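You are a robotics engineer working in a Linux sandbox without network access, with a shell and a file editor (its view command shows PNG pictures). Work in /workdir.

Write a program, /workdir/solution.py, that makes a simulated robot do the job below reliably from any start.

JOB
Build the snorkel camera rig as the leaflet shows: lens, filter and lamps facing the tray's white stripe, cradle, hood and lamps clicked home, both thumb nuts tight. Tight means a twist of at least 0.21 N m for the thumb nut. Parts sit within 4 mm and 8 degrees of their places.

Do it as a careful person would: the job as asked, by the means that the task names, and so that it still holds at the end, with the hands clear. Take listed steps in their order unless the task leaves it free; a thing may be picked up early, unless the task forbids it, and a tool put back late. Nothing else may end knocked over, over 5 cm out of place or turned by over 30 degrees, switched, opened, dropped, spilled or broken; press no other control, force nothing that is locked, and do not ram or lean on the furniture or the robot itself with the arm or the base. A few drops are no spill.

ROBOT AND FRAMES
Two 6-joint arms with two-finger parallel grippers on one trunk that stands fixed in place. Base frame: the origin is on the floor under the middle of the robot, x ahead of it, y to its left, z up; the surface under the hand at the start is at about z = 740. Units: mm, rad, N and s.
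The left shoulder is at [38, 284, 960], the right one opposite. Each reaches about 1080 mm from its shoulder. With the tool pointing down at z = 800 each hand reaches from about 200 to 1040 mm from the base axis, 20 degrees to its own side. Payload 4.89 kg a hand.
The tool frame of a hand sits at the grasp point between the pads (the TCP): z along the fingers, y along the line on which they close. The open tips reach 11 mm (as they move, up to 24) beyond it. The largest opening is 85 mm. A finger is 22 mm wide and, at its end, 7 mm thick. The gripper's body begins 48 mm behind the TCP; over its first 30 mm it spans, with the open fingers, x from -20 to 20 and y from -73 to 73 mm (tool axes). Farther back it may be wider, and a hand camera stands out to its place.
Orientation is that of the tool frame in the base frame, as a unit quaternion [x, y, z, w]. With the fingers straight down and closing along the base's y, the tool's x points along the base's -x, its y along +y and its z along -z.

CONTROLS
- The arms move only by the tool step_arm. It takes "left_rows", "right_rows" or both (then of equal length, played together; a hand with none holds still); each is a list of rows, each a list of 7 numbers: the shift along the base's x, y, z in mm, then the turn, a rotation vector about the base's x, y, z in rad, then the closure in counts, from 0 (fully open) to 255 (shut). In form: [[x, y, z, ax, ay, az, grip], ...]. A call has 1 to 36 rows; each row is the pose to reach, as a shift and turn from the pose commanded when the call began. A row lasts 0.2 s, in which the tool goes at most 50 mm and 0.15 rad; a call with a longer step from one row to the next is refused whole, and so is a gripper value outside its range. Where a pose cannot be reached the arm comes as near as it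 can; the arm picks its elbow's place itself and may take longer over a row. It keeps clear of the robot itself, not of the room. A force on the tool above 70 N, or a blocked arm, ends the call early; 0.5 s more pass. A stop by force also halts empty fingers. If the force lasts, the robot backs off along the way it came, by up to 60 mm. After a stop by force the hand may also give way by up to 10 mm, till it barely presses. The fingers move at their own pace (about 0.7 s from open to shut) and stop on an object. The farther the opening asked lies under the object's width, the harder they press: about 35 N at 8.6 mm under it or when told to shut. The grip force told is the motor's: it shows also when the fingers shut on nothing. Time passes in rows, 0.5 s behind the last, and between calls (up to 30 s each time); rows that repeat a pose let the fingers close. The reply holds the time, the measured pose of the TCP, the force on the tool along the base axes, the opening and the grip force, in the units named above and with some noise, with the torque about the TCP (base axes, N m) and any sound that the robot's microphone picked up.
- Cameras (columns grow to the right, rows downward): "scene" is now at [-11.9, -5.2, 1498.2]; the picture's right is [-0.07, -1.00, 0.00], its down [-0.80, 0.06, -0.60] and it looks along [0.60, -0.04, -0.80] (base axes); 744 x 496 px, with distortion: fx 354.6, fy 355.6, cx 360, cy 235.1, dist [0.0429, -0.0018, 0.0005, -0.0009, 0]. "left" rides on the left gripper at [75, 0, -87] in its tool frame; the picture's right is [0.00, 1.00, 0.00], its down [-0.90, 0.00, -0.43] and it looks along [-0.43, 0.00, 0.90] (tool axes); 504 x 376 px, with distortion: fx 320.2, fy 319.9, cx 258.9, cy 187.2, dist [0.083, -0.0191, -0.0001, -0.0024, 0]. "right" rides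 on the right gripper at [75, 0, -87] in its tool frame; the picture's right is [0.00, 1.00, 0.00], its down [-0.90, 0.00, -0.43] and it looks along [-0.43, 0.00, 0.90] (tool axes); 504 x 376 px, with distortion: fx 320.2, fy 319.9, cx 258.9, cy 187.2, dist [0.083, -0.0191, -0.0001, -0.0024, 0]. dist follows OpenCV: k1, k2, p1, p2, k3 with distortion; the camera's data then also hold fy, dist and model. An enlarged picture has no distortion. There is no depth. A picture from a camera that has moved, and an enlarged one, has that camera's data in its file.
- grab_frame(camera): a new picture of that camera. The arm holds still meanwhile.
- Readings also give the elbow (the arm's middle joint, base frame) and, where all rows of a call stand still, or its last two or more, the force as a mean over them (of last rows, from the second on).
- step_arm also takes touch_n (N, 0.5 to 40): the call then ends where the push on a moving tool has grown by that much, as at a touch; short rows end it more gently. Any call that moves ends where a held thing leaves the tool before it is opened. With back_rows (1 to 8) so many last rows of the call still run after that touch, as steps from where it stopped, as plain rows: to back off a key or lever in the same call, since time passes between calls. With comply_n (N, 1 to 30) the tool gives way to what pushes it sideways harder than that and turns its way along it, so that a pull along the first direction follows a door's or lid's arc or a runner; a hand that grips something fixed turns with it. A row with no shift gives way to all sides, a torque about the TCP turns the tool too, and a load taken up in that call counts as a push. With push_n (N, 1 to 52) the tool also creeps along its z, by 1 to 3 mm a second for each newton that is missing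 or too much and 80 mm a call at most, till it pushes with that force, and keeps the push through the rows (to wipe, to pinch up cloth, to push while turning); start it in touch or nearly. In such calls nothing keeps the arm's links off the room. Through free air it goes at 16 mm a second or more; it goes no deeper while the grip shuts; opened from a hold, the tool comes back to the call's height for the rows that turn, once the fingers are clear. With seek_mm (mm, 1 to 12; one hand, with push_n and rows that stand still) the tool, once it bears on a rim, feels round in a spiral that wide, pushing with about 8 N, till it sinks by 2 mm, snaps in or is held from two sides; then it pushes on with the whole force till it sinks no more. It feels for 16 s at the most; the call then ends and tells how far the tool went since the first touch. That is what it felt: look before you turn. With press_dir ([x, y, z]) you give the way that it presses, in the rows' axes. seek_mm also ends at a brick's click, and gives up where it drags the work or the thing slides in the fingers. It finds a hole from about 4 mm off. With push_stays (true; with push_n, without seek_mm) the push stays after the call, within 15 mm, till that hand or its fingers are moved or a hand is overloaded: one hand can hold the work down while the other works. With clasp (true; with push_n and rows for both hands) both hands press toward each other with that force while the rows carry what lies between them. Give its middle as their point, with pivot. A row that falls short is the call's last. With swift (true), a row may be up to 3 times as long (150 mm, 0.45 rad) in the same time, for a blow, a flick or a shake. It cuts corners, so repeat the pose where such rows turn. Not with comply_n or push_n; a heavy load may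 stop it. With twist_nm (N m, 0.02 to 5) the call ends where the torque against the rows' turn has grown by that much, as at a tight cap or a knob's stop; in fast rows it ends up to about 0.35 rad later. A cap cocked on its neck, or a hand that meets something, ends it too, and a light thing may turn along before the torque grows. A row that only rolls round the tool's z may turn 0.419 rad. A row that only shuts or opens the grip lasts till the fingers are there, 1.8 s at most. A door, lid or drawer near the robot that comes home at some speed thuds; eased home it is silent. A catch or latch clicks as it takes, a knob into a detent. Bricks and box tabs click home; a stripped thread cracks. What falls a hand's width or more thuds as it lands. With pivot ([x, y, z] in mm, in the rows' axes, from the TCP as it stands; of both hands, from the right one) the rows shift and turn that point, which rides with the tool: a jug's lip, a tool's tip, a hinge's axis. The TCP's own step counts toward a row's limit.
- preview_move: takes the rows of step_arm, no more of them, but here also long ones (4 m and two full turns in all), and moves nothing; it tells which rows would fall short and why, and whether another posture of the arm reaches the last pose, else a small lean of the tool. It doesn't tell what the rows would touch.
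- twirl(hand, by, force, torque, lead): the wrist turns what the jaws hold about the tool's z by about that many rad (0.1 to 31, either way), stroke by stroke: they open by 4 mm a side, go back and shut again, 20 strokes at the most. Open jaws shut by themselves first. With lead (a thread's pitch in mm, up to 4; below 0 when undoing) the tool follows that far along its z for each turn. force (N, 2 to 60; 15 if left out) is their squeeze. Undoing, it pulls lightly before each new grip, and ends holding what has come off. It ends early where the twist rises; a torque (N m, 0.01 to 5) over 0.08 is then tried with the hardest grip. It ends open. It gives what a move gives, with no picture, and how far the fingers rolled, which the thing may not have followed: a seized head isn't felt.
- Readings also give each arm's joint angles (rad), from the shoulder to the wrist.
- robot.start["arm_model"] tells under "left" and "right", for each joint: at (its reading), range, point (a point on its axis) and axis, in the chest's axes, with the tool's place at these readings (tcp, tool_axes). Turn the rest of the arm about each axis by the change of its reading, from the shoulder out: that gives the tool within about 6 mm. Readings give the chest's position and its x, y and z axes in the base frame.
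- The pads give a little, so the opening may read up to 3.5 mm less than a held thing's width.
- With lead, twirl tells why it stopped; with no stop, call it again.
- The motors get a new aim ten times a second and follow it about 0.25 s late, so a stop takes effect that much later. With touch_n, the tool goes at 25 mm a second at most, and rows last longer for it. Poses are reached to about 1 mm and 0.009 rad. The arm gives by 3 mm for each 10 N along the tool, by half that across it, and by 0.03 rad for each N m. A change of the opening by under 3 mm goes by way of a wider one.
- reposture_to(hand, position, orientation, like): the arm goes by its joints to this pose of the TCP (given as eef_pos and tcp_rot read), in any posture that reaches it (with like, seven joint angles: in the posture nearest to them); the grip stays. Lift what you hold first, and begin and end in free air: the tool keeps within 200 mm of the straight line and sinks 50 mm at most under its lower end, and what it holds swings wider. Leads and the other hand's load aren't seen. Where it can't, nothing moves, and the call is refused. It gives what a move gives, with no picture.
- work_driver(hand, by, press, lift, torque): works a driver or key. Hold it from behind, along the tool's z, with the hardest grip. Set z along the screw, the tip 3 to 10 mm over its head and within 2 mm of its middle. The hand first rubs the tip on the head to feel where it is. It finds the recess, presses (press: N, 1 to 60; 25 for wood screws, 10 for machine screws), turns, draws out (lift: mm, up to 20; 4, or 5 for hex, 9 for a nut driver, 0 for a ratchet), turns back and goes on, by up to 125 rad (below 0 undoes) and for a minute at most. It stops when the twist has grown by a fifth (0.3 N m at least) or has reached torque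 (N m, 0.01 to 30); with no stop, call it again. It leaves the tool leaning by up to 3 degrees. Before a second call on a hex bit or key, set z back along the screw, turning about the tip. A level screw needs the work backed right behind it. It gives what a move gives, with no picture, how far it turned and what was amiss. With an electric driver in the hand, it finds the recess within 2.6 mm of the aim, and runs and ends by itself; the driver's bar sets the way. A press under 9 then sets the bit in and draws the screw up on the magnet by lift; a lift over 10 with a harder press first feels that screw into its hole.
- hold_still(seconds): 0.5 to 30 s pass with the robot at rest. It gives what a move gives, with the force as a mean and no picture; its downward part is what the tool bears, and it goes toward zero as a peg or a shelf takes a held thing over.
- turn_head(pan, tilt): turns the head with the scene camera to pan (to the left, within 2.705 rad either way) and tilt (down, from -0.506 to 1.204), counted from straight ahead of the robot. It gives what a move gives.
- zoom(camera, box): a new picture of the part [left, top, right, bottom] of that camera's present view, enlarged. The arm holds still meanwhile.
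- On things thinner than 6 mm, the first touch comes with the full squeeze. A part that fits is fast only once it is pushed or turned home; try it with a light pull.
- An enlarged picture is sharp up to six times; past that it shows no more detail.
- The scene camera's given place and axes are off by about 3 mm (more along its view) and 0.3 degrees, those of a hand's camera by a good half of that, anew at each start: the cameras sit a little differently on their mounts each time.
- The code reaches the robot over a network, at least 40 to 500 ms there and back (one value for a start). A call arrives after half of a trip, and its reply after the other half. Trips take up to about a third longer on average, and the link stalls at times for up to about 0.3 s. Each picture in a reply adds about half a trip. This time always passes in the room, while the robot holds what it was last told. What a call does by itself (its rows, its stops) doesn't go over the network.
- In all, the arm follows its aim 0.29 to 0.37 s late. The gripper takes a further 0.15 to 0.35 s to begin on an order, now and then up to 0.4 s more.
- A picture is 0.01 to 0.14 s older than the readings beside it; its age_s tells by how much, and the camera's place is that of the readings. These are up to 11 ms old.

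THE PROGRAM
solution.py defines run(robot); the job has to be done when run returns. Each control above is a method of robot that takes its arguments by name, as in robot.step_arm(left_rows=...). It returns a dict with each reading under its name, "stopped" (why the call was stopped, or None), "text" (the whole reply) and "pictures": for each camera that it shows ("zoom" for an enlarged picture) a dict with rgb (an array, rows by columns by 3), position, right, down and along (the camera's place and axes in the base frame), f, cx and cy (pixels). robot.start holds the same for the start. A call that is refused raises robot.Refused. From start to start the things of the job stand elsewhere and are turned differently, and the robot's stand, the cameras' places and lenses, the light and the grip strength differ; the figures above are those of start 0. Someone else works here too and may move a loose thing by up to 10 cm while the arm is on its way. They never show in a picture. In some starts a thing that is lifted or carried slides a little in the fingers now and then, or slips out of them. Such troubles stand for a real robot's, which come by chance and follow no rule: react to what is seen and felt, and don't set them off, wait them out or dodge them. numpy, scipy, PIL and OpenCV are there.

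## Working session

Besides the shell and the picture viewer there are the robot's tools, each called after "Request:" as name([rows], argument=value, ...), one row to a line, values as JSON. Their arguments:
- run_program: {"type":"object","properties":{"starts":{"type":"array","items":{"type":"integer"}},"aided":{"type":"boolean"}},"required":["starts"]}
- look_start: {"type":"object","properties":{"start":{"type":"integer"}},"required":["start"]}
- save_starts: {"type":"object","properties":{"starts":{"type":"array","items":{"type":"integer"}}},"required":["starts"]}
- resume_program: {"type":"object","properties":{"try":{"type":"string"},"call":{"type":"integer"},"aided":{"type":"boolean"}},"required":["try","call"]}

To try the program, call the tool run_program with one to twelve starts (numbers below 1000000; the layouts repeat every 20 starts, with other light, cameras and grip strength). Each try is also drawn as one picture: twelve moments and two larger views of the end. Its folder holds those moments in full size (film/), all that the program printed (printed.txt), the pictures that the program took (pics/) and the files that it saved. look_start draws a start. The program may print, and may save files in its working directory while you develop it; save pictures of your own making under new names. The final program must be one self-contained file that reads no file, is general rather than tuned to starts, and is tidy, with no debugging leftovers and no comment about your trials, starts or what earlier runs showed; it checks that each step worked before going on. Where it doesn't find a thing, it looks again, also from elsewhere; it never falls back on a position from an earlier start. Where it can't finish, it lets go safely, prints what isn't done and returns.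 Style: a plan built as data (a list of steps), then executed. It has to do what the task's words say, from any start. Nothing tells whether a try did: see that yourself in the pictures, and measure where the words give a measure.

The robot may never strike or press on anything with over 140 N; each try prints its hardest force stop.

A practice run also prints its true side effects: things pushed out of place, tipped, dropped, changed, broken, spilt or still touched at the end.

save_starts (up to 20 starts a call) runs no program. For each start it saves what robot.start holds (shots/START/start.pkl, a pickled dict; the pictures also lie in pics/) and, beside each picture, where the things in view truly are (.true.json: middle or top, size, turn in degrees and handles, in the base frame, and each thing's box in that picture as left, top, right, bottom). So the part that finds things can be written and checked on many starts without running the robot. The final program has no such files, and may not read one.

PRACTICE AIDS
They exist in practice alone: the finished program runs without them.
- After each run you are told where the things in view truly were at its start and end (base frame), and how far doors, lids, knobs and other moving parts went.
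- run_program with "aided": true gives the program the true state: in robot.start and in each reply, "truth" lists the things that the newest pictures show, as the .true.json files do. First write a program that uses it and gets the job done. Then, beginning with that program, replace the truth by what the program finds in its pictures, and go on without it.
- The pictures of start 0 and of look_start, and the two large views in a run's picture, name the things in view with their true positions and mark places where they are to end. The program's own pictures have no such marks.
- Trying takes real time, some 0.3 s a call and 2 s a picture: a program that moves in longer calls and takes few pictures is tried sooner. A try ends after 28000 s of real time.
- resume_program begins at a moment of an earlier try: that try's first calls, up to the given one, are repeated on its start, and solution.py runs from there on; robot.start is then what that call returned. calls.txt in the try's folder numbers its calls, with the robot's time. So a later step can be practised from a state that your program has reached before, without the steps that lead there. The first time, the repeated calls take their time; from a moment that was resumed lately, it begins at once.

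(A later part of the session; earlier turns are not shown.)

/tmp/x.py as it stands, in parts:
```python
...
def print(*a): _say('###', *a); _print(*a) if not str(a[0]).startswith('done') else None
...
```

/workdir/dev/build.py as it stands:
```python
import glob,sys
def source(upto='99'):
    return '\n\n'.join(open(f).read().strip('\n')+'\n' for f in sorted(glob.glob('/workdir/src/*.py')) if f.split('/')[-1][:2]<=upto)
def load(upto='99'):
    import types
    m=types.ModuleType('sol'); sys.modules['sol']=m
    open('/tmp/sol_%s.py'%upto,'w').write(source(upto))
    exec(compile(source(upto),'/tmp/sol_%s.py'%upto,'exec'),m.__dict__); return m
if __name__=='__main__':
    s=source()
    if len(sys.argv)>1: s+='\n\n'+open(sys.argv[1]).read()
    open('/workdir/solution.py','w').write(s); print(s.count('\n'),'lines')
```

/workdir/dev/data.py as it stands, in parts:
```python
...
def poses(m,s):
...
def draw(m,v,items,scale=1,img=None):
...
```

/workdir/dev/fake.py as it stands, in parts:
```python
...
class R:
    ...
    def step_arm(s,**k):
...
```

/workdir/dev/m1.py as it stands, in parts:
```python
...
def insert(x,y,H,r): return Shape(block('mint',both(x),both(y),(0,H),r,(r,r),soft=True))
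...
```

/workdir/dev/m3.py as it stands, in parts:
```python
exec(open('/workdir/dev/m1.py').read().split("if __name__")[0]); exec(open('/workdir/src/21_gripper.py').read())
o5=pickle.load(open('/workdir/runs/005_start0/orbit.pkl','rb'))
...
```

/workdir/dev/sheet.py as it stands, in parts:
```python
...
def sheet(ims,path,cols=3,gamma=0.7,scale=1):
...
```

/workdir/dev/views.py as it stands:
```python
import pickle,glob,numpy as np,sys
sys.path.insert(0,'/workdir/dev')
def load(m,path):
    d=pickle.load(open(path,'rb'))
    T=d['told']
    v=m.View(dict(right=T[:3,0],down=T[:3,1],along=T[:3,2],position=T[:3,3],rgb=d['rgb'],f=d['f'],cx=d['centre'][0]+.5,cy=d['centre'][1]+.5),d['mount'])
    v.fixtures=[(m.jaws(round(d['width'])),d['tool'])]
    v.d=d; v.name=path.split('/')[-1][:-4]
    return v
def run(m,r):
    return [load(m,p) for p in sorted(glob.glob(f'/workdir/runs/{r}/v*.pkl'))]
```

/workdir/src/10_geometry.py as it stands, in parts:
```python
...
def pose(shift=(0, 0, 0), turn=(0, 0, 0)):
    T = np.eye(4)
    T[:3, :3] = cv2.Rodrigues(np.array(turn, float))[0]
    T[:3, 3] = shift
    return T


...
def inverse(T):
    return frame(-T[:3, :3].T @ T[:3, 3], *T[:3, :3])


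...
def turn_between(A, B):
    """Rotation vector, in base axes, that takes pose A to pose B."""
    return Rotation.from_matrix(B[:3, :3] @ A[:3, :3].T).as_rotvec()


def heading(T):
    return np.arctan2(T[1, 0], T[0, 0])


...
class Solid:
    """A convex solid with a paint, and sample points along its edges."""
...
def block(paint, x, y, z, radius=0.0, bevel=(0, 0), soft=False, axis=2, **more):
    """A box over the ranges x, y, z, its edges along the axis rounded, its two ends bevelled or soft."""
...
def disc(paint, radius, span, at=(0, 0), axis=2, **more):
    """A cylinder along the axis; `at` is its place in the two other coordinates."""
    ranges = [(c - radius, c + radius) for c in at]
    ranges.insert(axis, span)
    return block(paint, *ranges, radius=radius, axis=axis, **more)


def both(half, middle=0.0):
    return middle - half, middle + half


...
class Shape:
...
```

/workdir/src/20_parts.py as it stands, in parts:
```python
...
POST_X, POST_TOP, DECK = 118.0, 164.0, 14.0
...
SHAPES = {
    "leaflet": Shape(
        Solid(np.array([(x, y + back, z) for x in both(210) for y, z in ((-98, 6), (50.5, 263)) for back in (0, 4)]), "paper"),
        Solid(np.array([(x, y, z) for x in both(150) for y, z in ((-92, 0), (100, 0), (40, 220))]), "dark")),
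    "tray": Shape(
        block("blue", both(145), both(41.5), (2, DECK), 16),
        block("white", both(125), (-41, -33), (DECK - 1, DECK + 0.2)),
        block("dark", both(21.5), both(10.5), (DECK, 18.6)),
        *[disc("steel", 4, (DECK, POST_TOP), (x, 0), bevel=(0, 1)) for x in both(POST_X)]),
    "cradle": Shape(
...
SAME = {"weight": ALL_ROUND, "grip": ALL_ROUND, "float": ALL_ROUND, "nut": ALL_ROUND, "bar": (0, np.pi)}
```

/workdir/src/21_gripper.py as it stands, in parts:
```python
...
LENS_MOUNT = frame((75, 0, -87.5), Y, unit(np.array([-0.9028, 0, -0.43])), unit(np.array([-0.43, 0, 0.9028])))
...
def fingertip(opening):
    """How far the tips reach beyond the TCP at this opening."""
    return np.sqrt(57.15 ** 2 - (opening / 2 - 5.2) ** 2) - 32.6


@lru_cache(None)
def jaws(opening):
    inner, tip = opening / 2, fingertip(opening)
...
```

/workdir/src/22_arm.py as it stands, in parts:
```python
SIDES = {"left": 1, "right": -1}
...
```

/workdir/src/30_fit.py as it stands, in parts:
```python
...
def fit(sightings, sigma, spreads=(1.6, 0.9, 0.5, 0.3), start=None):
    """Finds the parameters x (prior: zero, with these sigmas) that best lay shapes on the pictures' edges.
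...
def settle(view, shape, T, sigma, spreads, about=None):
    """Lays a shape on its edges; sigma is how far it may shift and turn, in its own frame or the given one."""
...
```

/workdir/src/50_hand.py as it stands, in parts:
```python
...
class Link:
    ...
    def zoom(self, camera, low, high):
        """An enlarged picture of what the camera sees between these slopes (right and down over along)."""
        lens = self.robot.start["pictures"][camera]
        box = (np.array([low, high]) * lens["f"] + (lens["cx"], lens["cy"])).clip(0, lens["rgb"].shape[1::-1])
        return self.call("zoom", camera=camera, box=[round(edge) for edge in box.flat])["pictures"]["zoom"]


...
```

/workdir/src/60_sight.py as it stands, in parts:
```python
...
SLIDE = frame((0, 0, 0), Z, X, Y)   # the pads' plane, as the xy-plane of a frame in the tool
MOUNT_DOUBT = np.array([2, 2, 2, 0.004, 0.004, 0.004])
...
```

View /tmp/f0.png

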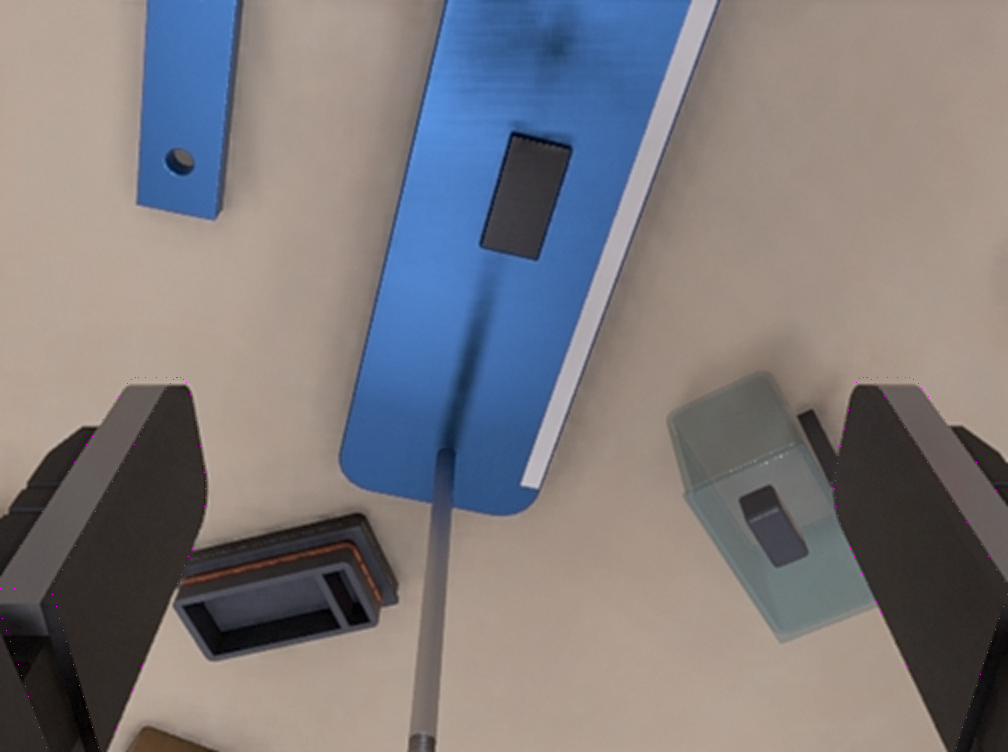

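```bash
cd /workdir
python - <<'E'
p='src/21_gripper.py'; s=open(p).read()
s=s.replace('''@lru_cache(None)
def jaws(''','''def pad(opening, side):
    """The end of one finger, exactly: rubber on a plate, its tip's corners rounded."""
    tip = fingertip(opening)
    rim = [(s * (6.1 + 4.9 * np.cos(a)), tip - 4.9 + 4.9 * np.sin(a)) for s in (-1, 1) for a in np.linspace(0, np.pi / 2, 5)]
    rim += [(x, tip - 37.6) for x in both(11)]
    return Shape(*[Solid(np.array([(x, side * (opening / 2 + y), z) for x, z in rim for y in layer]), "hand")
                   for layer in ((0, 1.55), (1.55, 6.67))])


@lru_cache(None)
def jaws(''')
open(p,'w').write(s)
p='src/20_parts.py'; s=open(p).read()
s=s.replace('''        block("blue", both(145), both(41.5), (2, DECK), 16),
        block("white", both(125), (-41, -33), (DECK - 1, DECK + 0.2)),
        block("dark", both(21.5), both(10.5), (DECK, 18.6)),
        *[disc("steel", 4, (DECK, POST_TOP), (x, 0), bevel=(0, 1)) for x in both(POST_X)]),''','''        block("blue", both(144.2), both(40.95), (2, DECK + 0.2), 14.9),
        block("white", both(125), (-40.8, -33.1), (DECK - 1, DECK + 0.3)),
        block("dark", both(21.6), both(10.55), (DECK, 18.8)),
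        *[disc("steel", 3.93, (DECK, POST_TOP), (x, 0), bevel=(0, 1)) for x in both(POST_X)]),''')
open(p,'w').write(s)
E
cat > dev/c7.py <<'E'
import sys; sys.path.insert(0,'dev')
import build,views,data,sheet,numpy as np,cv2,pickle,time
m=build.load('80'); from sol import *
np.set_printoptions(precision=2,suppress=True,linewidth=200)
def calib(vs,start):
    """one hand"""
    pads=[pad(vs[0].d['width'],s) for s in(-1,1)]
    import copy
    bare=[copy.copy(v) for v in vs]
    for v in bare: v.fixtures=v.blockers=[]
    def sightings(x):
        mount=pose(*x[:6].reshape(2,3)); place=start@pose(x[6:9],x[9]*Z); out=[]
        for v,e in zip(vs,x[11:].reshape(-1,2,3)):
            out.append((v,SHAPES['tray'],inverse(v.told@mount@pose(*e))@place))
        for v in bare:
            for p,s in zip(pads,(-1,1)): out.append((v,p,inverse(LENS_MOUNT@mount)@pose(s*x[10]*Y)))
        return out
    x,f=fit(sightings,[*MOUNT_DOUBT,3,3,2,.02,.15]+[.3,.3,.3,.0015,.0015,.0015]*len(vs),(3.5,2.5,1.6,1,.6,.4,.3))
    return x,f
if __name__=='__main__':
  M={}
  for s in range(4):
    al=views.run(m,f'018_start{s}'); t=[T for k,T in data.poses(m,s) if k=='tray'][0]
    for side in SIDES:
        t0=time.time()
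        vs=[v for v in al[:6] if v.d['side']==side]
        for v in vs: v.blockers=[(m.SHAPES[k],T) for k,T,c in v.d['things'] if k!='tray' and T is not None]
        x,f=calib(vs,t); M[s,side]=pose(*x[:6].reshape(2,3))
        q=pickle.load(open(f'dev/calq{s}.pkl','rb')) if s!=1 else None
        print(s,side,len(vs),x[:6]*[1,1,1,1e3,1e3,1e3],x[6:11],'%.2f'%f,'| ref',q and np.array([q[side+str(i)] for i in range(6)])*[1,1,1,1e3,1e3,1e3],'%.1fs'%(time.time()-t0),flush=True)
  pickle.dump(M,open('dev/m018.pkl','wb'))
E
export OMP_NUM_THREADS=1 OPENBLAS_NUM_THREADS=1; python dev/c7.py 2>&1 | tail
```

```text
0 left 3 [-2.59 -1.34  1.38  0.94  0.06  0.11] [ 0.    0.04 -0.31  0.    0.25] 0.76 | ref [-2.44 -1.53  0.24 -0.82 -0.48  0.47] 2.0s
0 right 3 [ 0.93 -0.57 -0.91  1.06 -1.63  2.63] [ 0.01 -1.01  1.22  0.    0.05] 0.76 | ref [ 0.82 -1.06 -1.04 -0.36 -1.74  3.23] 2.2s
1 left 3 [-0.62  0.58 -1.77  5.92 -1.82 -0.85] [-0.49  1.23 -1.18  0.   -0.27] 0.79 | ref None 2.0s
1 right 3 [-1.09  1.39  3.59  0.3   0.52  1.09] [ 0.61  0.3   1.31 -0.    0.13] 0.76 | ref None 2.0s
2 left 3 [-0.29 -1.47 -1.76  0.48  0.67  1.44] [ 0.19 -0.14 -0.18 -0.    0.17] 0.78 | ref [-0.07 -2.09 -2.92 -1.99  0.23  1.66] 1.9s
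2 right 3 [ 0.97  1.67  0.39 -1.76 -0.37  1.77] [ 0.15 -0.78  1.23 -0.    0.14] 0.76 | ref [ 0.65  1.19  0.19 -2.69  0.39  2.17] 2.2s
3 left 3 [-0.47  0.83 -4.49 -1.7   1.06 -3.81] [0.51 0.45 0.3  0.   0.07] 0.75 | ref [-0.52  0.84 -3.93 -1.67 -0.17 -4.46] 2.0s
3 right 3 [ 0.28 -0.03  1.01 -1.91 -0.77  1.13] [-0.25 -0.33  1.97  0.01  0.29] 0.74 | ref [ 0.45 -0.29  2.48 -0.15 -0.59  1.44] 2.0s
```

```bash
cd /workdir && for s in 0 1 2 3; do for side in left right; do echo -n "$s $side "; grep -A1 "^> locate $side" runs/018_start$s/log.txt | grep bias | sed 's/.*bias//' | head -5 | tr '\n' ' '; echo; done; done
cat > dev/c8.py <<'E'
import sys; sys.path.insert(0,'dev')
import build,views,data,sheet,numpy as np,cv2,pickle,time
m=build.load('80'); from sol import *
np.set_printoptions(precision=2,suppress=True,linewidth=200)
M=pickle.load(open('dev/m018.pkl','rb'))
for s in range(4):
    al=views.run(m,f'018_start{s}'); seen=set()
    for v in al:
        side=v.d['side']; v.camera=v.told@M[s,side]
        if v.d['why']!='measure_hold': continue
        k,T=[(k,T) for k,T,c in v.d['things'] if c==side][0]
        if k in seen: continue
        seen.add(k)
        pads=v.d['tool']@SLIDE
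        P,f=settle(v,SHAPES[k],T,(5,5,.5,.01,.01,.15),(1.6,.9,.5,.3),pads)
        sh=SHAPES[k]
        def sight(x): return [(v,sh,inverse(v.camera)@pads@pose(x[:3],x[3:6])@inverse(pads)@T@pose(sh.middle)@np.diag([1+x[6]]*3+[1])@pose(-sh.middle))]
        print(s,side,k,pads[:3,:3].T@(P-T)[:3,3],1e3*pads[:3,:3].T@turn_between(T,P),'%.2f'%f,'level',round(v.d['level'],2),'w',v.d['width'])
E
export OMP_NUM_THREADS=1 OPENBLAS_NUM_THREADS=1; python dev/c8.py 2>&1 | tail -22
```

```text
0 left  [0.5, -0.6, 0.1]  [0.1, -0.6, -0.2]  [0.2, -0.4, -0.2]  [0.2, -0.4, -0.2]  [-0.0, 0.0, 0.1] 
0 right  [-0.6, 0.2, 1.2]  [-0.5, 0.5, 0.9]  [-0.5, 0.4, 1.3] 
1 left  [-0.4, -0.1, -0.2]  [-0.7, -0.1, -0.2]  [-0.6, -0.2, -0.0]  [-0.4, -0.2, 0.1]  [-0.5, -0.3, -0.2] 
1 right  [0.1, 0.9, 0.8]  [-0.0, 0.6, 1.2]  [0.2, 0.5, 1.1]  [0.0, 0.9, 1.0]  [0.1, 0.8, 1.1] 
2 left  [0.6, -0.4, 0.0]  [0.5, -0.3, -0.1]  [0.3, -0.6, -0.2]  [0.5, -0.3, 0.0]  [0.4, -0.4, -0.2] 
2 right  [-0.4, -0.3, 1.2]  [-0.5, -0.3, 0.8]  [-0.3, -0.0, 0.9] 
3 left  [0.3, 0.2, -0.0]  [0.4, 0.5, -0.1]  [0.4, 0.2, -0.1]  [0.8, 0.5, 0.1]  [0.0, 0.5, -0.1] 
3 right  [0.0, -0.6, 0.8]  [-0.1, -0.3, 0.8]  [-0.2, -0.5, 1.3]  [-0.1, -0.8, 1.0]  [0.1, -0.4, 1.0] 
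0 left cradle [-0.07  0.47  0.04] [-3.73 -1.8   4.31] 0.74 level 740.14 w 39.9
0 left camera [-0.01  0.59  0.05] [ 0.51 -2.79 19.18] 0.82 level 740.14 w 58.7
1 left cradle [ 0.06  0.2  -0.01] [ 4.59  0.16 10.03] 0.68 level 739.86 w 40.0
1 left camera [-0.72  0.05  0.  ] [ 0.95 -0.28 25.34] 0.80 level 739.86 w 58.9
1 left insert [-0.21  0.27 -0.07] [-0.82  1.11  6.62] 0.85 level 739.86 w 30.9
1 left hood [ 1.48 -0.39 -0.42] [4.57 8.61 8.78] 0.63 level 739.86 w 47.8
1 left filter [ 1.56 -0.48  0.16] [-1.12 -3.92  9.19] 0.70 level 739.86 w 3.2
2 left cradle [-0.2   0.68  0.24] [-2.57 -9.02  6.27] 0.72 level 739.93 w 39.9
3 left cradle [-2.5   0.09  0.03] [ 2.03 -1.61  3.78] 0.71 level 738.24 w 39.6
3 right camera [-3.5  -0.25 -0.  ] [-1.61  0.66 -5.01] 0.84 level 738.24 w 58.7
3 left insert [-1.77 -0.24  0.22] [ 2.   -2.66  4.77] 0.86 level 738.24 w 31.0
3 right hood [-2.51 -0.4  -0.25] [-0.93  3.71 -0.99] 0.60 level 738.24 w 47.6
```

```bash
cd /workdir && cat > dev/c9.py <<'E'
import sys; sys.path.insert(0,'dev')
import build,views,data,sheet,numpy as np,cv2,pickle,time
m=build.load('80'); from sol import *
np.set_printoptions(precision=2,suppress=True,linewidth=200)
M=pickle.load(open('dev/m018.pkl','rb')); ims=[]
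LEV={(0,'left'):-.3,(1,'left'):-.6,(2,'left'):-.2,(3,'left'):.3,(3,'right'):1.9}
for s in (0,1,3):
    al=views.run(m,f'018_start{s}'); n=0
    for v in al:
        side=v.d['side']; v.camera=v.told@M[s,side]
        if v.d['why']!='measure_tray': continue
        n+=1
        if n>(3 if s==0 else 8): break
        th=v.d['things']; t=th[1][1].copy(); t0=t.copy(); t[2,3]=740+LEV[s,side]
        v.blockers=[(SHAPES[k],T) for k,T,c in th if k!='tray' and T is not None]
        t,f=settle(v,SHAPES['tray'],t,(3,3,1,0,0,.03),(4,2.5,1.6,1,.6,.4)); out=[]
        on=[(k,t@inverse(t0)@T) for k,T,c in th if c=='tray']
        for k,T in on:
            v.blockers=[(SHAPES[a],B) for a,B in on if a!=k and a!='hood']+[(SHAPES[a],B) for a,B,c in th if c==side]
            P,g=settle(v,SHAPES[k],T,(1,1,1,0,0,.02),(1.6,1,.6,.4))
            out.append('%s %s %.0f q%.2f'%(k,(inverse(T)@P)[:3,3],1e3*heading(inverse(T)@P),g))
        print(s,v.name,side,'%.2f q%.2f'%(t[2,3],f),' | '.join(out))
        if s==3 and len(on)==4: cv2.imwrite('/tmp/a.png',data.draw(m,v,[(SHAPES['tray'],t)]+[(SHAPES[k],T,(0,255,0)) for k,T in on if k=='hood'],3)[...,::-1])
E
export OMP_NUM_THREADS=1 OPENBLAS_NUM_THREADS=1; python dev/c9.py 2>&1 | tail -22
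```

```text
0 v0045 left 739.79 q0.84 cradle [ 0.3  -0.16  0.64] 1 q0.64
0 v0068 left 740.23 q0.81 cradle [ 0.04 -0.12  0.83] -0 q0.69
0 v0083 left 740.38 q0.81 cradle [ 0.12 -0.31  0.8 ] 0 q0.71
1 v0044 left 738.02 q0.84 cradle [ 0.33 -0.2   1.42] 5 q0.65
1 v0070 left 739.07 q0.78 cradle [-0.02 -0.3   0.79] 3 q0.68 | camera [ 0.09 -0.41  0.27] 1 q0.78
1 v0096 left 738.71 q0.84 cradle [-0.33 -0.07  1.36] 5 q0.57 | camera [ 1.15  0.57 -0.28] 5 q0.73 | insert [0.65 0.21 0.56] 2 q0.73
1 v0121 left 738.65 q0.84 hood [ 0.06 -0.11  0.38] 5 q0.57 | cradle [-0.14  0.04  2.02] 6 q0.44 | camera [ 0.67  0.57 -0.44] -16 q0.65 | insert [0.7  0.27 0.36] 3 q0.39
1 v0149 left 738.16 q0.84 hood [-0.34  0.24  0.06] -10 q0.59 | cradle [ 0.77 -0.04  3.47] 3 q0.43 | camera [0.2  0.59 0.23] -15 q0.50 | insert [-0.29  0.43  0.15] 2 q0.25
1 v0170 left 738.98 q0.79 hood [ 0.09 -1.08 -0.33] -3 q0.60 | cradle [-0.2  -0.36  0.36] 5 q0.72 | camera [ 0.22 -0.91 -0.77] -1 q0.64 | insert [ 0.14 -0.07  0.07] 1 q0.26
1 v0211 left 738.89 q0.79 hood [ 0.07 -1.14 -0.43] -2 q0.58 | cradle [-0.18 -0.28  0.59] 5 q0.71 | camera [ 0.2  -0.86 -0.63] -0 q0.64 | insert [ 0.11 -0.23  0.13] 3 q0.24
1 v0252 left 739.06 q0.79 hood [ 0.04 -1.   -0.2 ] -3 q0.60 | cradle [-0.27 -0.28  0.62] 4 q0.71 | camera [ 0.2  -0.89 -0.71] -2 q0.65 | insert [ 0.14 -0.21  0.12] 1 q0.21
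3 v0040 left 740.33 q0.83 cradle [ 0.21 -0.25  0.56] -1 q0.74
3 v0068 right 742.39 q0.78 cradle [ 0.05 -0.09 -0.35] -0 q0.66 | camera [ 0.78 -0.06 -0.65] 15 q0.76
3 v0092 left 740.08 q0.81 cradle [-0.33 -0.08  0.37] 0 q0.60 | camera [ 0.02 -0.22  0.41] 21 q0.78 | insert [ 0.38 -1.4   0.29] 0 q0.79
```

```bash
cd /workdir && awk '/> seat left hood/{f=1} f{print; n++} n>52{exit}' runs/018_start1/log.txt | sed 's/the force on the tool changed.*now li/TOUCH/' | cut -c1-170
```

```text
> seat left hood
  107 222s l n4 [594.8, 454.3, 990.2] F [-2.0, 0.0, -0.0] w 47.8 hood@[309.62, 157.67, 201.28]   
  108 225s l n9 [698.8, 122.1, 989.5] F [0.0, -0.0, -1.0] w 47.8 hood@[0.06, -2.13, 200.58]   
  109 226s l n4 [695.8, 122.4, 872.8] F [-1.0, -0.0, -0.0] w 47.8 hood@[-0.06, 0.53, 83.89]   
> measure_hold left
  110 look measure_hold bias [-0.4, -0.3, 0.1]
     settle ['hood'] d [-0.46, -0.08, -0.89] [0.003, 0.007, 0.005] share 0.62 s 5
     settle ['hood'] d [10.49, -1.17, -0.34] [-0.0, 0.001, 0.179] share 0.30 s 5
     settle ['hood'] d [6.9, -0.1, -0.45] [0.001, -0.001, 0.128] share 0.32 s 5
     settle ['hood'] d [-0.21, -0.17, -0.76] [0.003, 0.005, 0.001] share 0.62 s 0.3
  111 228s l n2 [695.9, 122.4, 872.7] F [0.0, -0.0, -1.0] w 47.8 hood@[0.09, 0.14, 83.95]   
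  112 230s l n3 [695.1, 123.7, 858.4] F [0.0, 0.0, -1.0] w 47.8 hood@[0.82, 1.12, 69.6] {'touch_n': 5}  
  113 231s l n1 [695.8, 123.1, 858.7] F [-1.0, 0.0, 0.0] w 47.8 hood@[0.8, 0.13, 69.96]   
  114 232s l n1 [695.8, 121.9, 857.7] F [1.0, -0.0, -1.0] w 47.8 hood@[-0.46, -0.01, 68.95]   
  115 233s l n1 [696.2, 123.1, 858.5] F [-0.0, 1.0, -1.0] w 47.8 hood@[0.27, 0.04, 69.68]   
  116 236s l n14 [695.4, 121.6, 827.1] F [0.0, -1.0, 0.0] w 47.8 hood@[-0.89, 0.21, 38.34] {'touch_n': 5} stopped in row 11 (left hand): the force on the tool changed by 
  117 238s l n10 [696.6, 122.2, 813.0] F [0.0, 1.0, 8.0] w 47.8 hood@[-0.24, -0.88, 24.22] {'push_n': 10}  {'heard': 'snap'}
  118 241s l n1 [696.6, 122.2, 813.0] F [0.0, 0.0, -1.0] w 55.6    
  119 242s l n4 [695.9, 122.3, 859.4] F [-1.0, -0.0, 0.0] w 55.6    
> measure_tray left
  120 244s l n4 [688.9, 79.3, 965.0] F [-0.0, -0.0, -1.0] w 55.6    
  121 look measure_tray bias [-0.7, -0.6, 0.1]
     settle ['tray'] d [-0.28, 0.3, 0.0] [0.0, 0.0, 0.0] share 0.80 s 3.0
> is_seated hood
     settle ['hood'] d [-0.72, -0.23, 0.82] [0.0, 0.0, 0.007] share 0.62 s 1
### done: hood
> pick filter left tilt 0 effort 2.2
  122 248s l n10 [701.9, 452.2, 939.8] F [0.0, -0.0, 0.0] w 10.9    
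  123 249s l n2 [702.2, 452.4, 895.1] F [0.0, -1.0, 0.0] w 10.9    
> locate left stand
  124 look locate bias [-0.5, -0.2, -0.0]
     settle [] d [0.01, 0.38, 0.0] [0.0, 0.0, -0.005] share 0.63 s 1.0
    at [723.9, 447.7, 739.9, -100.6]
     settle ['filter'] d [-0.08, 0.96, 0.0] [-0.001, -0.004, -0.053] share 0.63 s 1
  125 251s l n2 [702.0, 452.3, 896.1] F [-1.0, 1.0, 0.0] w 10.9    
  126 255s l n8 [701.5, 451.5, 817.6] F [1.0, 1.0, -0.0] w 10.9  {'touch_n': 7}  
  127 256s l n1 [702.5, 452.9, 816.7] F [0.0, 0.0, 0.0] w 10.9    
  128 258s l n1 [702.5, 452.8, 816.8] F [0.0, -0.0, 0.0] w 3.2    
  129 259s l n5 [703.1, 452.5, 894.6] F [-0.0, 0.0, 1.0] w 3.2 filter@[319.6, 49.29, 83.8]   
> seat left filter
  130 262s l n4 [703.3, 452.6, 989.7] F [0.0, -1.0, -0.0] w 3.2 filter@[319.63, 49.21, 178.9]   
  131 266s l n18 [719.0, 177.0, 989.7] F [-0.0, -0.0, -0.0] w 3.2 filter@[52.15, -12.78, 178.9]   
  132 268s l n5 [722.1, 118.1, 990.8] F [-0.0, 0.0, 0.0] w 3.2 filter@[-5.69, -26.3, 179.99]   
  133 269s l n3 [722.0, 115.5, 902.7] F [0.0, 0.0, 1.0] w 3.2 filter@[-7.68, -26.4, 91.9]   
> measure_hold left
  134 look measure_hold bias [-0.3, -0.7, 0.1]
     settle ['filter'] d [-0.53, -0.27, -0.39] [-0.001, -0.002, -0.009] share 0.77 s 5
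     settle ['filter'] d [-1.95, 2.78, -0.65] [-0.002, -0.0, -0.012] share 0.82 s 5
     settle ['filter'] d [-1.88, 0.97, -0.37] [-0.0, 0.0, -0.001] share 0.70 s 5
  135 271s l n3 [721.2, 105.8, 902.6] F [-1.0, 1.0, -0.0] w 3.2 filter@[-6.72, -26.69, 103.4]   
  136 273s l n6 [720.3, 106.9, 875.0] F [0.0, -0.0, 0.0] w 3.2 filter@[-5.84, -26.03, 75.78] {'touch_n': 5}  
  137 274s l n1 [720.3, 106.0, 875.1] F [0.0, 1.0, -0.0] w 3.2 filter@[-6.73, -26.18, 75.88]   
  138 275s l n1 [721.1, 105.9, 875.0] F [-0.0, -1.0, -1.0] w 3.2 filter@[-6.69, -26.99, 75.78]   
```

```bash
cd /workdir && cat dev/fake.py
```

```text
"""kinematic dry run of the whole plan with stubbed sight"""
import sys,time,pickle; sys.path.insert(0,'/workdir/dev')
import build,numpy as np
from scipy.spatial.transform import Rotation as Ro
m=build.load('99')
class R:
    class Refused(Exception): pass
    def __init__(s,i):
        s.start=pickle.load(open(f'/workdir/shots/{i}/start.pkl','rb')); s.t=0; s.calls=0
        s.T={k:m.pose(s.start[k+'_eef_pos'],Ro.from_quat(s.start[k+'_tcp_rot']).as_rotvec()) for k in m.SIDES}; s.w={k:85 for k in m.SIDES}
    def reply(s,**k):
        s.calls+=1; d=dict(stopped=None); d.update(k)
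        for h in m.SIDES: d.update({h+'_eef_pos':s.T[h][:3,3].tolist(),h+'_tcp_rot':Ro.from_matrix(s.T[h][:3,:3]).as_quat(),h+'_gripper_width':s.w[h]})
        return d
    def step_arm(s,**k):
        h='left' if 'left_rows' in k else 'right'; rows=k[h+'_rows']; T0=s.T[h]; hand=[x for x in s.B.hands if x.side==h][0]; assert len(rows)<=36
        s.t+=.8; prev=T0
        for r in rows:
            T=m.pose(turn=r[3:6])@T0; T[:3,3]=T0[:3,3]+r[:3]
            d=m.norm(T[:3,3]-prev[:3,3]); assert d<=50 and m.norm(m.turn_between(prev,T))<=.15,(d,m.norm(m.turn_between(prev,T)))
            assert m.Posture(h,T).spare>-3 and abs(m.Posture(h,T).roll-m.Posture(h,prev).roll)<1
            s.t+=max(.2,d/25 if 'touch_n' in k else 0); prev=T
            s.T[h]=T
            if hand.held and 'touch_n' in k:
                z=(T@hand.held.local)[2,3]-s.floor
                if z<0: T[2,3]-=z; return s.reply(stopped='touch',heard='snap')
        s.w[h]=85*(1-r[6]/255) if r[6]<255 else s.next_w
        return s.reply()
    def twirl(s,**k): s.t+=160; return s.reply(stopped='torque')
def dry(i,world=None,verbose=True):
    r=R(i%20); B=r.B=m.Builder(r); S=B.sight; out=[]
    things,outline=world or pickle.load(open(f'/workdir/dev/world{i}.pkl','rb'))
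    def survey():
        for h in B.hands: h.park()
        for t,(k,T) in zip(B.world.things,things):
            if t.carrier is None and t.local is None: t.local=T
        B.world.outline=outline
    def calibrate(scene):
        tray=B.world.tray; n=0
        for hand in B.hands:
            for yaw,tilt,distance in ((-1.9,.1,280),(0,-.35,330),(1.9,.1,280)):
                n+=S.face(hand,tray.place[:3,3]+50*m.Z,distance,m.Posture(hand.side,m.tool_pose(tray.place[:3,3],0)).swing+yaw,tilt)
        tray.doubt=0
        if n<6: out.append('CAL%d'%n)
    def measure_tray(hand):
        assert S.face(hand,B.world.tray.place[:3,3]+50*m.Z,290,np.arctan2(*hand.place[1::-1,1])-np.pi/2)
    S.survey=survey; S.calibrate=calibrate; S.locate=lambda *a:None; S.locate_part=lambda *a:None; S.measure_hold=lambda *a:None; S.measure_tray=measure_tray; S.is_seated=lambda *a:True
    pick,seat,sd=B.pick,B.seat,B.set_down
    def pick2(part,c):
        r.next_w=c.grasp.width; out.append('%s:%s%d/%.0f'%(part.kind[:3],c.hand.side[0],round(np.degrees(np.arcsin(c.grasp.tool[2,0]))),c.effort)); pick(part,c)
    def seat2(h,step,s_): r.floor=740+s_[2]+7.4*(step.kind=='nut'); seat(h,step,s_)
    def sd2(h,p): r.floor=740; out.append('RELAY'); sd(h,p)
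    B.pick,B.seat,B.set_down=pick2,seat2,sd2
    m.print=lambda *a:out.append('['+' '.join(a)+']') if not a[0].startswith('done') else 0
    t0=time.time()
    try:
        B.prepare()
        for st in m.PLAN: B.do(st)
    except m.Trouble as e: out.append('FAIL %s'%e)
    B.withdraw()
    o=[x for k,x in enumerate(out) if x not in out[max(0,k-1):k] or x[0]!='[']
    print(i,' '.join(o if verbose else [x for k,x in enumerate(o) if x[0] in '[FCR' or o[k+1:k+2]==['RELAY']])[:900],'| sim %.0f s, %d calls, cpu %.0f s'%(r.t,r.calls,time.time()-t0),flush=True)
if __name__=='__main__':
    for i in eval(sys.argv[1]): dry(i,verbose=len(sys.argv)<3)
```

```bash
cd /workdir && cat > dev/c10.py <<'E'
import sys; sys.path.insert(0,'dev')
import build,views,data,sheet,numpy as np,cv2,pickle,time
m=build.load('80'); from sol import *
M=pickle.load(open('dev/m018.pkl','rb')); ims=[]
for n in (124,134,110,35,59,85,121,149):
    import os
    p='runs/018_start1/v%04d.pkl'%n
    if not os.path.exists(p): continue
    v=views.load(m,p); side=v.d['side']; v.camera=v.told@M[1,side]
    ims.append(data.draw(m,v,[(SHAPES[k],T) for k,T,c in v.d['things'] if c==side],1))
sheet.sheet(ims,'/tmp/a.png',3,1,1)
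E
python dev/c10.py
```

```text
(no output)
```

View /tmp/a.png

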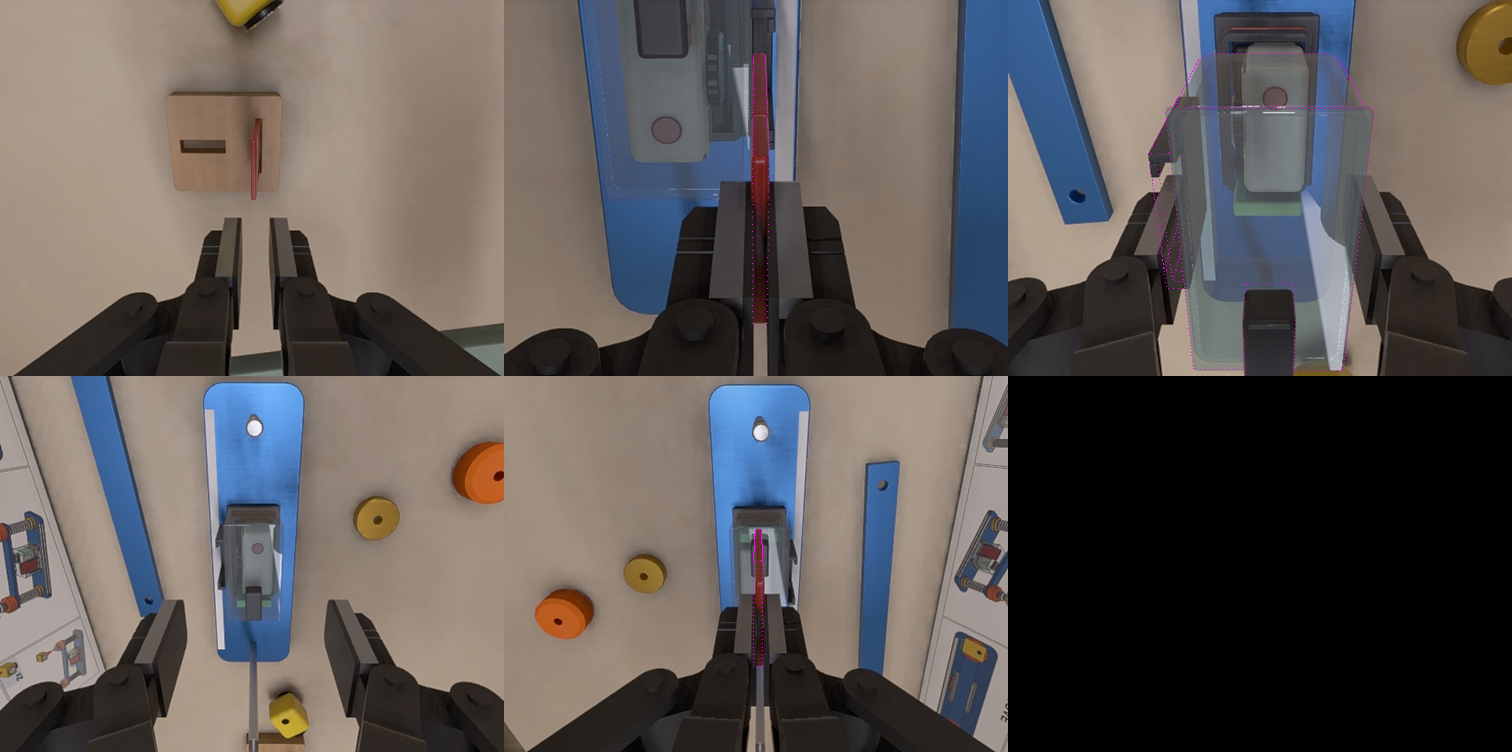

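```bash
cd /workdir && cat > solution.py <<'E'
import numpy as np
def run(robot):
    f=open('log.txt','w')
    r=robot.step_arm(left_rows=[[0,0,-20*k,0,0,0,0] for k in (1,2,3)]); r=robot.hold_still(seconds=1)
    p0=np.array(r['left_eef_pos']); c=np.zeros(3)
    def go(d,n=1,rest=0,**k):
        nonlocal c
        r=robot.step_arm(left_rows=[[*(np.array(d,float)*min(i+1,n)/n),0,0,0,0] for i in range(n+rest)],**k); c=c+d
        return np.round(np.array(r['left_eef_pos'])-p0-c,1).tolist()
    print('zero',[go([0,0,0]) for _ in range(5)],file=f)
    print('+x .2',[go([.2,0,0]) for _ in range(10)],file=f)
    print('-x .2',[go([-.2,0,0]) for _ in range(10)],file=f)
    print('+y .2',[go([0,.2,0]) for _ in range(10)],file=f)
    print('+-y 1',[go([0,(-1)**k,0]) for k in range(8)],file=f)
    print('down 3',[go([0,0,-3]) for _ in range(10)],file=f)
    print('up/down 15',[go([0,0,15*(-1)**k],3) for k in range(10)],file=f)
    print('up/down 15 rest',[go([0,0,15*(-1)**k],3,3) for k in range(8)],file=f)
    print('up/down 15 touch',[go([0,0,15*(-1)**k],5,touch_n=5) for k in range(8)],file=f)
    r=robot.step_arm(left_rows=[[0,0,0,0,0,0,0]]); print(r['text'],r['left_tcp_rot'],file=f)
E
```

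```text
(no output)
```

Request:
run_program(starts=[0], aided=true)

```text
start 0: the program ran to its end; ended at 105 s after 82 calls; force stops 0; side effects: none; picture: runs/020_start0/film.png
truly, at the start (base frame, mm): camera tray middle [569.0, 10.0, 822.0], turned -90.0 degrees; snorkel camera middle [882.0, 264.0, 761.0], turned -18.0 degrees; anti-fog insert middle [663.0, 387.0, 766.0], turned -107.0 degrees; dive filter middle [626.0, 398.0, 775.0], turned -107.0 degrees; bridge bar middle [691.0, -87.0, 745.0], turned -88.0 degrees; trim weight middle [416.0, -406.0, 746.0], turned -162.0 degrees; hand grip middle [772.0, -408.0, 776.0], turned 144.0 degrees; foam float middle [484.0, -263.0, 754.0], turned -165.0 degrees; trim weight middle [359.0, -12.0, 746.0], turned 68.0 degrees; hand grip middle [546.0, -232.0, 776.0], turned -2.0 degrees; foam float middle [696.0, -317.0, 754.0], turned 93.0 degrees; housing cradle middle [621.0, 223.0, 752.0], turned -148.0 degrees; housing hood middle [435.0, 108.0, 771.0], turned -44.0 degrees; thumb nut middle [461.0, -189.0, 747.0], turned -73.0 degrees; dive lamp middle [751.0, -238.0, 761.0], turned 163.0 degrees; thumb nut middle [613.0, -257.0, 747.0], turned 23.0 degrees
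truly, at the end (base frame, mm): camera tray middle [569.0, 10.0, 822.0], turned -90.0 degrees; snorkel camera middle [882.0, 264.0, 761.0], turned -18.0 degrees; anti-fog insert middle [663.0, 387.0, 766.0], turned -107.0 degrees; dive filter middle [626.0, 398.0, 775.0], turned -107.0 degrees; bridge bar middle [691.0, -87.0, 745.0], turned -88.0 degrees; trim weight middle [416.0, -406.0, 746.0], turned -162.0 degrees; hand grip middle [772.0, -408.0, 776.0], turned 144.0 degrees; foam float middle [484.0, -263.0, 754.0], turned -165.0 degrees; trim weight middle [359.0, -12.0, 746.0], turned 68.0 degrees; hand grip middle [546.0, -232.0, 776.0], turned -2.0 degrees; foam float middle [696.0, -317.0, 754.0], turned 93.0 degrees; housing cradle middle [621.0, 223.0, 752.0], turned -148.0 degrees; housing hood middle [435.0, 108.0, 771.0], turned -44.0 degrees; thumb nut middle [461.0, -189.0, 747.0], turned -73.0 degrees; dive lamp middle [751.0, -238.0, 761.0], turned 163.0 degrees; thumb nut middle [613.0, -257.0, 747.0], turned 23.0 degrees
```

```bash
cd /workdir && cat runs/020_start0/log.txt | tr -d ',' | cut -c1-900
```

```text
zero [[0.0 0.0 0.0] [0.0 0.0 0.0] [0.0 0.0 0.0] [0.0 0.0 0.0] [0.0 0.0 0.0]]
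+x .2 [[-0.4 0.0 -1.0] [-0.6 0.0 -1.0] [-0.8 0.0 -1.0] [0.1 0.1 -1.9] [-0.1 0.1 -1.9] [-0.3 0.1 -1.9] [0.4 -0.3 -1.0] [0.3 0.6 -1.9] [0.1 0.5 -1.8] [-0.1 0.5 -1.8]]
-x .2 [[0.1 0.5 -1.8] [0.3 0.5 -1.8] [0.2 -0.5 -1.7] [-0.3 -0.2 -1.8] [-0.1 -0.2 -1.9] [0.1 -0.2 -1.8] [-0.8 -0.4 -1.7] [-0.6 -0.4 -1.7] [-0.4 -0.4 -1.8] [-0.2 -0.4 -1.8]]
+y .2 [[-0.2 -0.6 -1.7] [-0.2 -0.8 -1.7] [-0.0 0.3 -1.8] [-0.1 0.0 -1.8] [-0.1 -0.2 -1.8] [-0.1 -0.4 -1.8] [-0.1 0.5 -1.9] [-0.1 0.2 -1.9] [-0.1 0.0 -1.9] [-0.1 -0.2 -1.9]]
+-y 1 [[-0.1 -0.3 -2.0] [-0.0 -0.4 -2.1] [-0.0 -0.3 -1.9] [-0.0 -0.3 -1.8] [-0.2 0.6 -1.9] [-0.0 0.4 -1.9] [0.1 0.7 -2.0] [-0.1 0.4 -2.0]]
down 3 [[-0.2 0.6 -1.9] [0.2 0.5 -1.8] [-0.7 0.6 -2.0] [-1.0 0.3 -2.1] [0.3 0.6 -1.9] [0.3 0.5 -2.0] [-0.1 0.5 -2.2] [-0.9 -0.6 -1.6] [0.1 -0.2 -1.9] [0.4 -0.4 -1.9]]
up/down 15 [[-0.2 -0.1 -1.5] [-0.7 0.9 -1.7] [-0.3 0.3 -1.6] [-0.0 0.5 -1.6] [-0.4 -0.6 -1.1] [0.3 -0.6 -1.7] [0.2 -0.8 -1.8] [0.3 0.5 -1.4] [0.1 0.5 -1.8] [-0.0 -0.6 -1.1]]
up/down 15 rest [[-0.0 -0.1 -1.9] [-0.2 0.4 -0.8] [-0.2 0.4 -2.0] [-0.0 -0.7 -1.7] [-0.7 -0.6 -1.9] [0.2 -0.8 -1.8] [0.2 -0.2 -2.1] [0.3 -0.1 -1.0]]
up/down 15 touch [[-0.1 0.0 -1.6] [0.4 0.2 -2.1] [0.1 0.1 -1.1] [-0.4 0.1 -1.5] [0.3 -1.0 -1.3] [0.4 0.0 -1.3] [-0.0 0.2 -1.5] [0.1 0.2 -1.7]]
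clock: 105.0
left_eef_pos: [613.5 198.8 912.7]
left_tcp_rot: [0.0 1.0 0.0 0.0]
left_ft_force: [0.2 -0.5 0.0]
left_mean force: [0.25 0.03 -0.07]
left_ft_torque: [-0.03 0.02 -0.01]
left_gripper_width: 85.0
left_grip_force: 0.1
left_joint angles: [0.154 0.351 0.0 1.768 2.119 1.571 0.154]
left_elbow: [202.9 391.0 1356.6]
right_eef_pos: [706.4 -306.0 1007.0]
right_tcp_rot: [0.0 1.0 0.0 0.0]
right_ft_force: [-0.8 -1.0 0.5]
right_mean force: [0.0 0.0 -0.1]
right_ft_torque: [0.02 0.0 -0.01]
right_gripper_width: 85.4
right_grip_force: 0.1
right_joint angles: [-0.031 0.396 0.0 1.44 1.836 1.571 -0.031]
right_elbow: [222.8 -417.7 1351.6]
left joints allow a turn about the tool's z of: [3.142 -2.793]
chest position: [-0.1 0.1 960.0]
chest axes: [[1.0 0.0 0.0] [0.0 1.0 0.0] [0.0 0.0 1.0]]
head pan tilt: [-0.07 0.923] [0.0 1.0 0.0 0.0]
```

```bash
cd /workdir && cat > solution.py <<'E'
import numpy as np,cv2
def run(robot):
    f=open('log.txt','w')
    r=robot.step_arm(left_rows=[[-10*k,0,-40*k,0,0,0,0] for k in (1,2,3)]); r=robot.hold_still(seconds=1)
    p0=np.array(r['left_eef_pos']); c=np.zeros(3)
    def pic():
        p=robot.zoom(camera='left',box=[190,60,330,165])['pictures']['zoom']; return p,cv2.cvtColor(p['rgb'],cv2.COLOR_RGB2GRAY).astype(np.float32)
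    P0,g0=pic()
    for d in [(0,.25,0)]*9+[(.25,0,0)]*8+[(0,0,0)]:
        r=robot.step_arm(left_rows=[[*d,0,0,0,0]]); c+=d
        P,g=pic(); W=np.eye(2,3,dtype=np.float32)
        try: cv2.findTransformECC(g0,g,W,cv2.MOTION_TRANSLATION,(3,100,1e-6),None,5)
        except Exception as e: pass
        dist=(P0['position'][2]-755)/-P0['along'][2]
        print(c[:2],'read',np.round(np.array(r['left_eef_pos'])-p0,1),'told',np.round(np.subtract(P['position'],P0['position']),2),'along',np.round(1e3*np.subtract(P['along'],P0['along']),1),'img',np.round(W[::-1,2]*dist/P['f'],2),r['left_tcp_rot'],r['left_joint angles'][:5],file=f)
E
```

```text
(no output)
```

Request:
run_program(starts=[0], aided=true)

```text
start 0: the program ran to its end; ended at 45 s after 39 calls; force stops 0; side effects: none; picture: runs/021_start0/film.png
truly, at the start (base frame, mm): camera tray middle [569.0, 10.0, 822.0], turned -90.0 degrees; snorkel camera middle [882.0, 264.0, 761.0], turned -18.0 degrees; anti-fog insert middle [663.0, 387.0, 766.0], turned -107.0 degrees; dive filter middle [626.0, 398.0, 775.0], turned -107.0 degrees; bridge bar middle [691.0, -87.0, 745.0], turned -88.0 degrees; trim weight middle [416.0, -406.0, 746.0], turned -162.0 degrees; hand grip middle [772.0, -408.0, 776.0], turned 144.0 degrees; foam float middle [484.0, -263.0, 754.0], turned -165.0 degrees; trim weight middle [359.0, -12.0, 746.0], turned 68.0 degrees; hand grip middle [546.0, -232.0, 776.0], turned -2.0 degrees; foam float middle [696.0, -317.0, 754.0], turned 93.0 degrees; housing cradle middle [621.0, 223.0, 752.0], turned -148.0 degrees; housing hood middle [435.0, 108.0, 771.0], turned -44.0 degrees; thumb nut middle [461.0, -189.0, 747.0], turned -73.0 degrees; dive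 lamp middle [751.0, -238.0, 761.0], turned 163.0 degrees; thumb nut middle [613.0, -257.0, 747.0], turned 23.0 degrees
truly, at the end (base frame, mm): camera tray middle [569.0, 10.0, 822.0], turned -90.0 degrees; snorkel camera middle [882.0, 264.0, 761.0], turned -18.0 degrees; anti-fog insert middle [663.0, 387.0, 766.0], turned -107.0 degrees; dive filter middle [626.0, 398.0, 775.0], turned -107.0 degrees; bridge bar middle [691.0, -87.0, 745.0], turned -88.0 degrees; trim weight middle [416.0, -406.0, 746.0], turned -162.0 degrees; hand grip middle [772.0, -408.0, 776.0], turned 144.0 degrees; foam float middle [484.0, -263.0, 754.0], turned -165.0 degrees; trim weight middle [359.0, -12.0, 746.0], turned 68.0 degrees; hand grip middle [546.0, -232.0, 776.0], turned -2.0 degrees; foam float middle [696.0, -317.0, 754.0], turned 93.0 degrees; housing cradle middle [621.0, 223.0, 752.0], turned -148.0 degrees; housing hood middle [435.0, 108.0, 771.0], turned -44.0 degrees; thumb nut middle [461.0, -189.0, 747.0], turned -73.0 degrees; dive lamp middle [751.0, -238.0, 761.0], turned 163.0 degrees; thumb nut middle [613.0, -257.0, 747.0], turned 23.0 degrees
```

```bash
cd /workdir && cat runs/021_start0/log.txt | tr -d ',' | tr -s ' ' | cut -c1-300
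```

```text
[0. 0.25] read [ 0.8 0.9 -1. ] told [ 0.6 0.6 -0.8] along [ 0. -0.6 0. ] img [-0.46 -0.83] [0.0 1.0 0.0 0.0] [0.164 0.335 0.0 1.88 2.215]
[0. 0.5] read [ 0.6 0.8 -1. ] told [ 0.6 0.6 -0.7] along [ 0.1 -0.6 0. ] img [-0.45 -0.81] [0.0 1.0 0.0 0.0] [0.164 0.335 0.0 1.88 2.215]
[0. 0.75] read [-0.5 0.5 -1.7] told [-0.5 0.6 -1.7] along [ 0.3 -0.3 0.2] img [ 0.75 -0.96] [0.0 1.0 0.0 0.0] [0.164 0.333 0.0 1.883 2.218]
[0. 1.] read [-0.6 0.5 -1.7] told [-0.5 0.6 -1.7] along [ 0.2 -0.3 0.1] img [ 0.78 -0.97] [0.0 1.0 0.0 0.0] [0.164 0.333 0.0 1.883 2.217]
[0. 1.25] read [-0.3 1.7 -1.7] told [-0.3 1.6 -1.6] along [ 0. -0.3 0. ] img [ 0.71 -2.07] [0.0 1.0 0.0 0.0] [0.162 0.333 0.0 1.885 2.218]
[0. 1.5] read [-0.3 1.7 -1.7] told [-0.3 1.6 -1.6] along [ 0. -0.3 -0.1] img [ 0.73 -2.03] [0.0 1.0 0.0 0.0] [0.162 0.333 0.0 1.885 2.218]
[0. 1.75] read [-0.3 1.7 -1.7] told [-0.3 1.6 -1.6] along [ 0. -0.3 -0.1] img [ 0.73 -2.04] [0.0 1.0 0.0 0.0] [0.162 0.333 0.0 1.885 2.218]
[0. 2.] read [-0.2 1.6 -2.7] told [-0.5 1.5 -2.6] along [-0.1 -0.3 0. ] img [ 1.09 -2.18] [0.0 1.0 0.0 0.0] [0.162 0.335 0.0 1.885 2.22]
[0. 2.25] read [-0.2 1.6 -2.7] told [-0.5 1.5 -2.6] along [ 0. -0.3 0. ] img [ 1.07 -2.17] [0.0 1.0 0.0 0.0] [0.162 0.335 0.0 1.885 2.22]
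[0.25 2.25] read [ 0.8 1.7 -2.7] told [ 0.5 1.5 -2.6] along [ 0. -0.3 0. ] img [ 0.25 -2.15] [0.0 1.0 0.0 0.0] [0.162 0.337 0.0 1.883 2.218]
[0.5 2.25] read [ 0.8 1.6 -2.7] told [ 0.5 1.5 -2.6] along [ 0.1 -0.3 0. ] img [ 0.22 -2.13] [0.0 1.0 0.0 0.0] [0.162 0.337 0.0 1.883 2.22]
[0.75 2.25] read [ 0.8 1.6 -2.7] told [ 0.5 1.5 -2.6] along [ 0.1 -0.3 0. ] img [ 0.22 -2.13] [0.0 1.0 0.0 0.0] [0.162 0.337 0.0 1.883 2.22]
[1. 2.25] read [ 1.7 2.6 -2.7] told [ 1.9 2.3 -2.6] along [-0.2 -0.2 -0.1] img [-0.6 -3.26] [0.0 1.0 0.0 0.0] [0.161 0.339 0.0 1.881 2.218]
[1.25 2.25] read [ 1.7 2.6 -2.7] told [ 1.9 2.3 -2.6] along [-0.1 -0.2 -0.1] img [-0.63 -3.23] [0.0 1.0 0.0 0.0] [0.161 0.339 0.0 1.881 2.218]
[1.5 2.25] read [ 1.7 2.6 -2.7] told [ 1.9 2.3 -2.6] along [-0.1 -0.2 -0.1] img [-0.63 -3.24] [0.0 1.0 0.0 0.0] [0.161 0.339 0.0 1.881 2.218]
[1.75 2.25] read [ 1.7 2.6 -2.7] told [ 1.9 2.3 -2.6] along [-0.1 -0.2 -0.1] img [-0.63 -3.23] [0.0 1.0 0.0 0.0] [0.161 0.339 0.0 1.881 2.218]
[2. 2.25] read [ 1.7 2.6 -2.7] told [ 1.9 2.3 -2.6] along [-0.1 -0.2 -0.1] img [-0.63 -3.25] [0.0 1.0 0.0 0.0] [0.161 0.339 0.0 1.881 2.218]
[2. 2.25] read [ 1.7 2.6 -2.7] told [ 1.9 2.3 -2.6] along [-0.1 -0.2 -0.1] img [-0.63 -3.24] [0.0 1.0 0.0 0.0] [0.161 0.339 0.0 1.881 2.218]
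```

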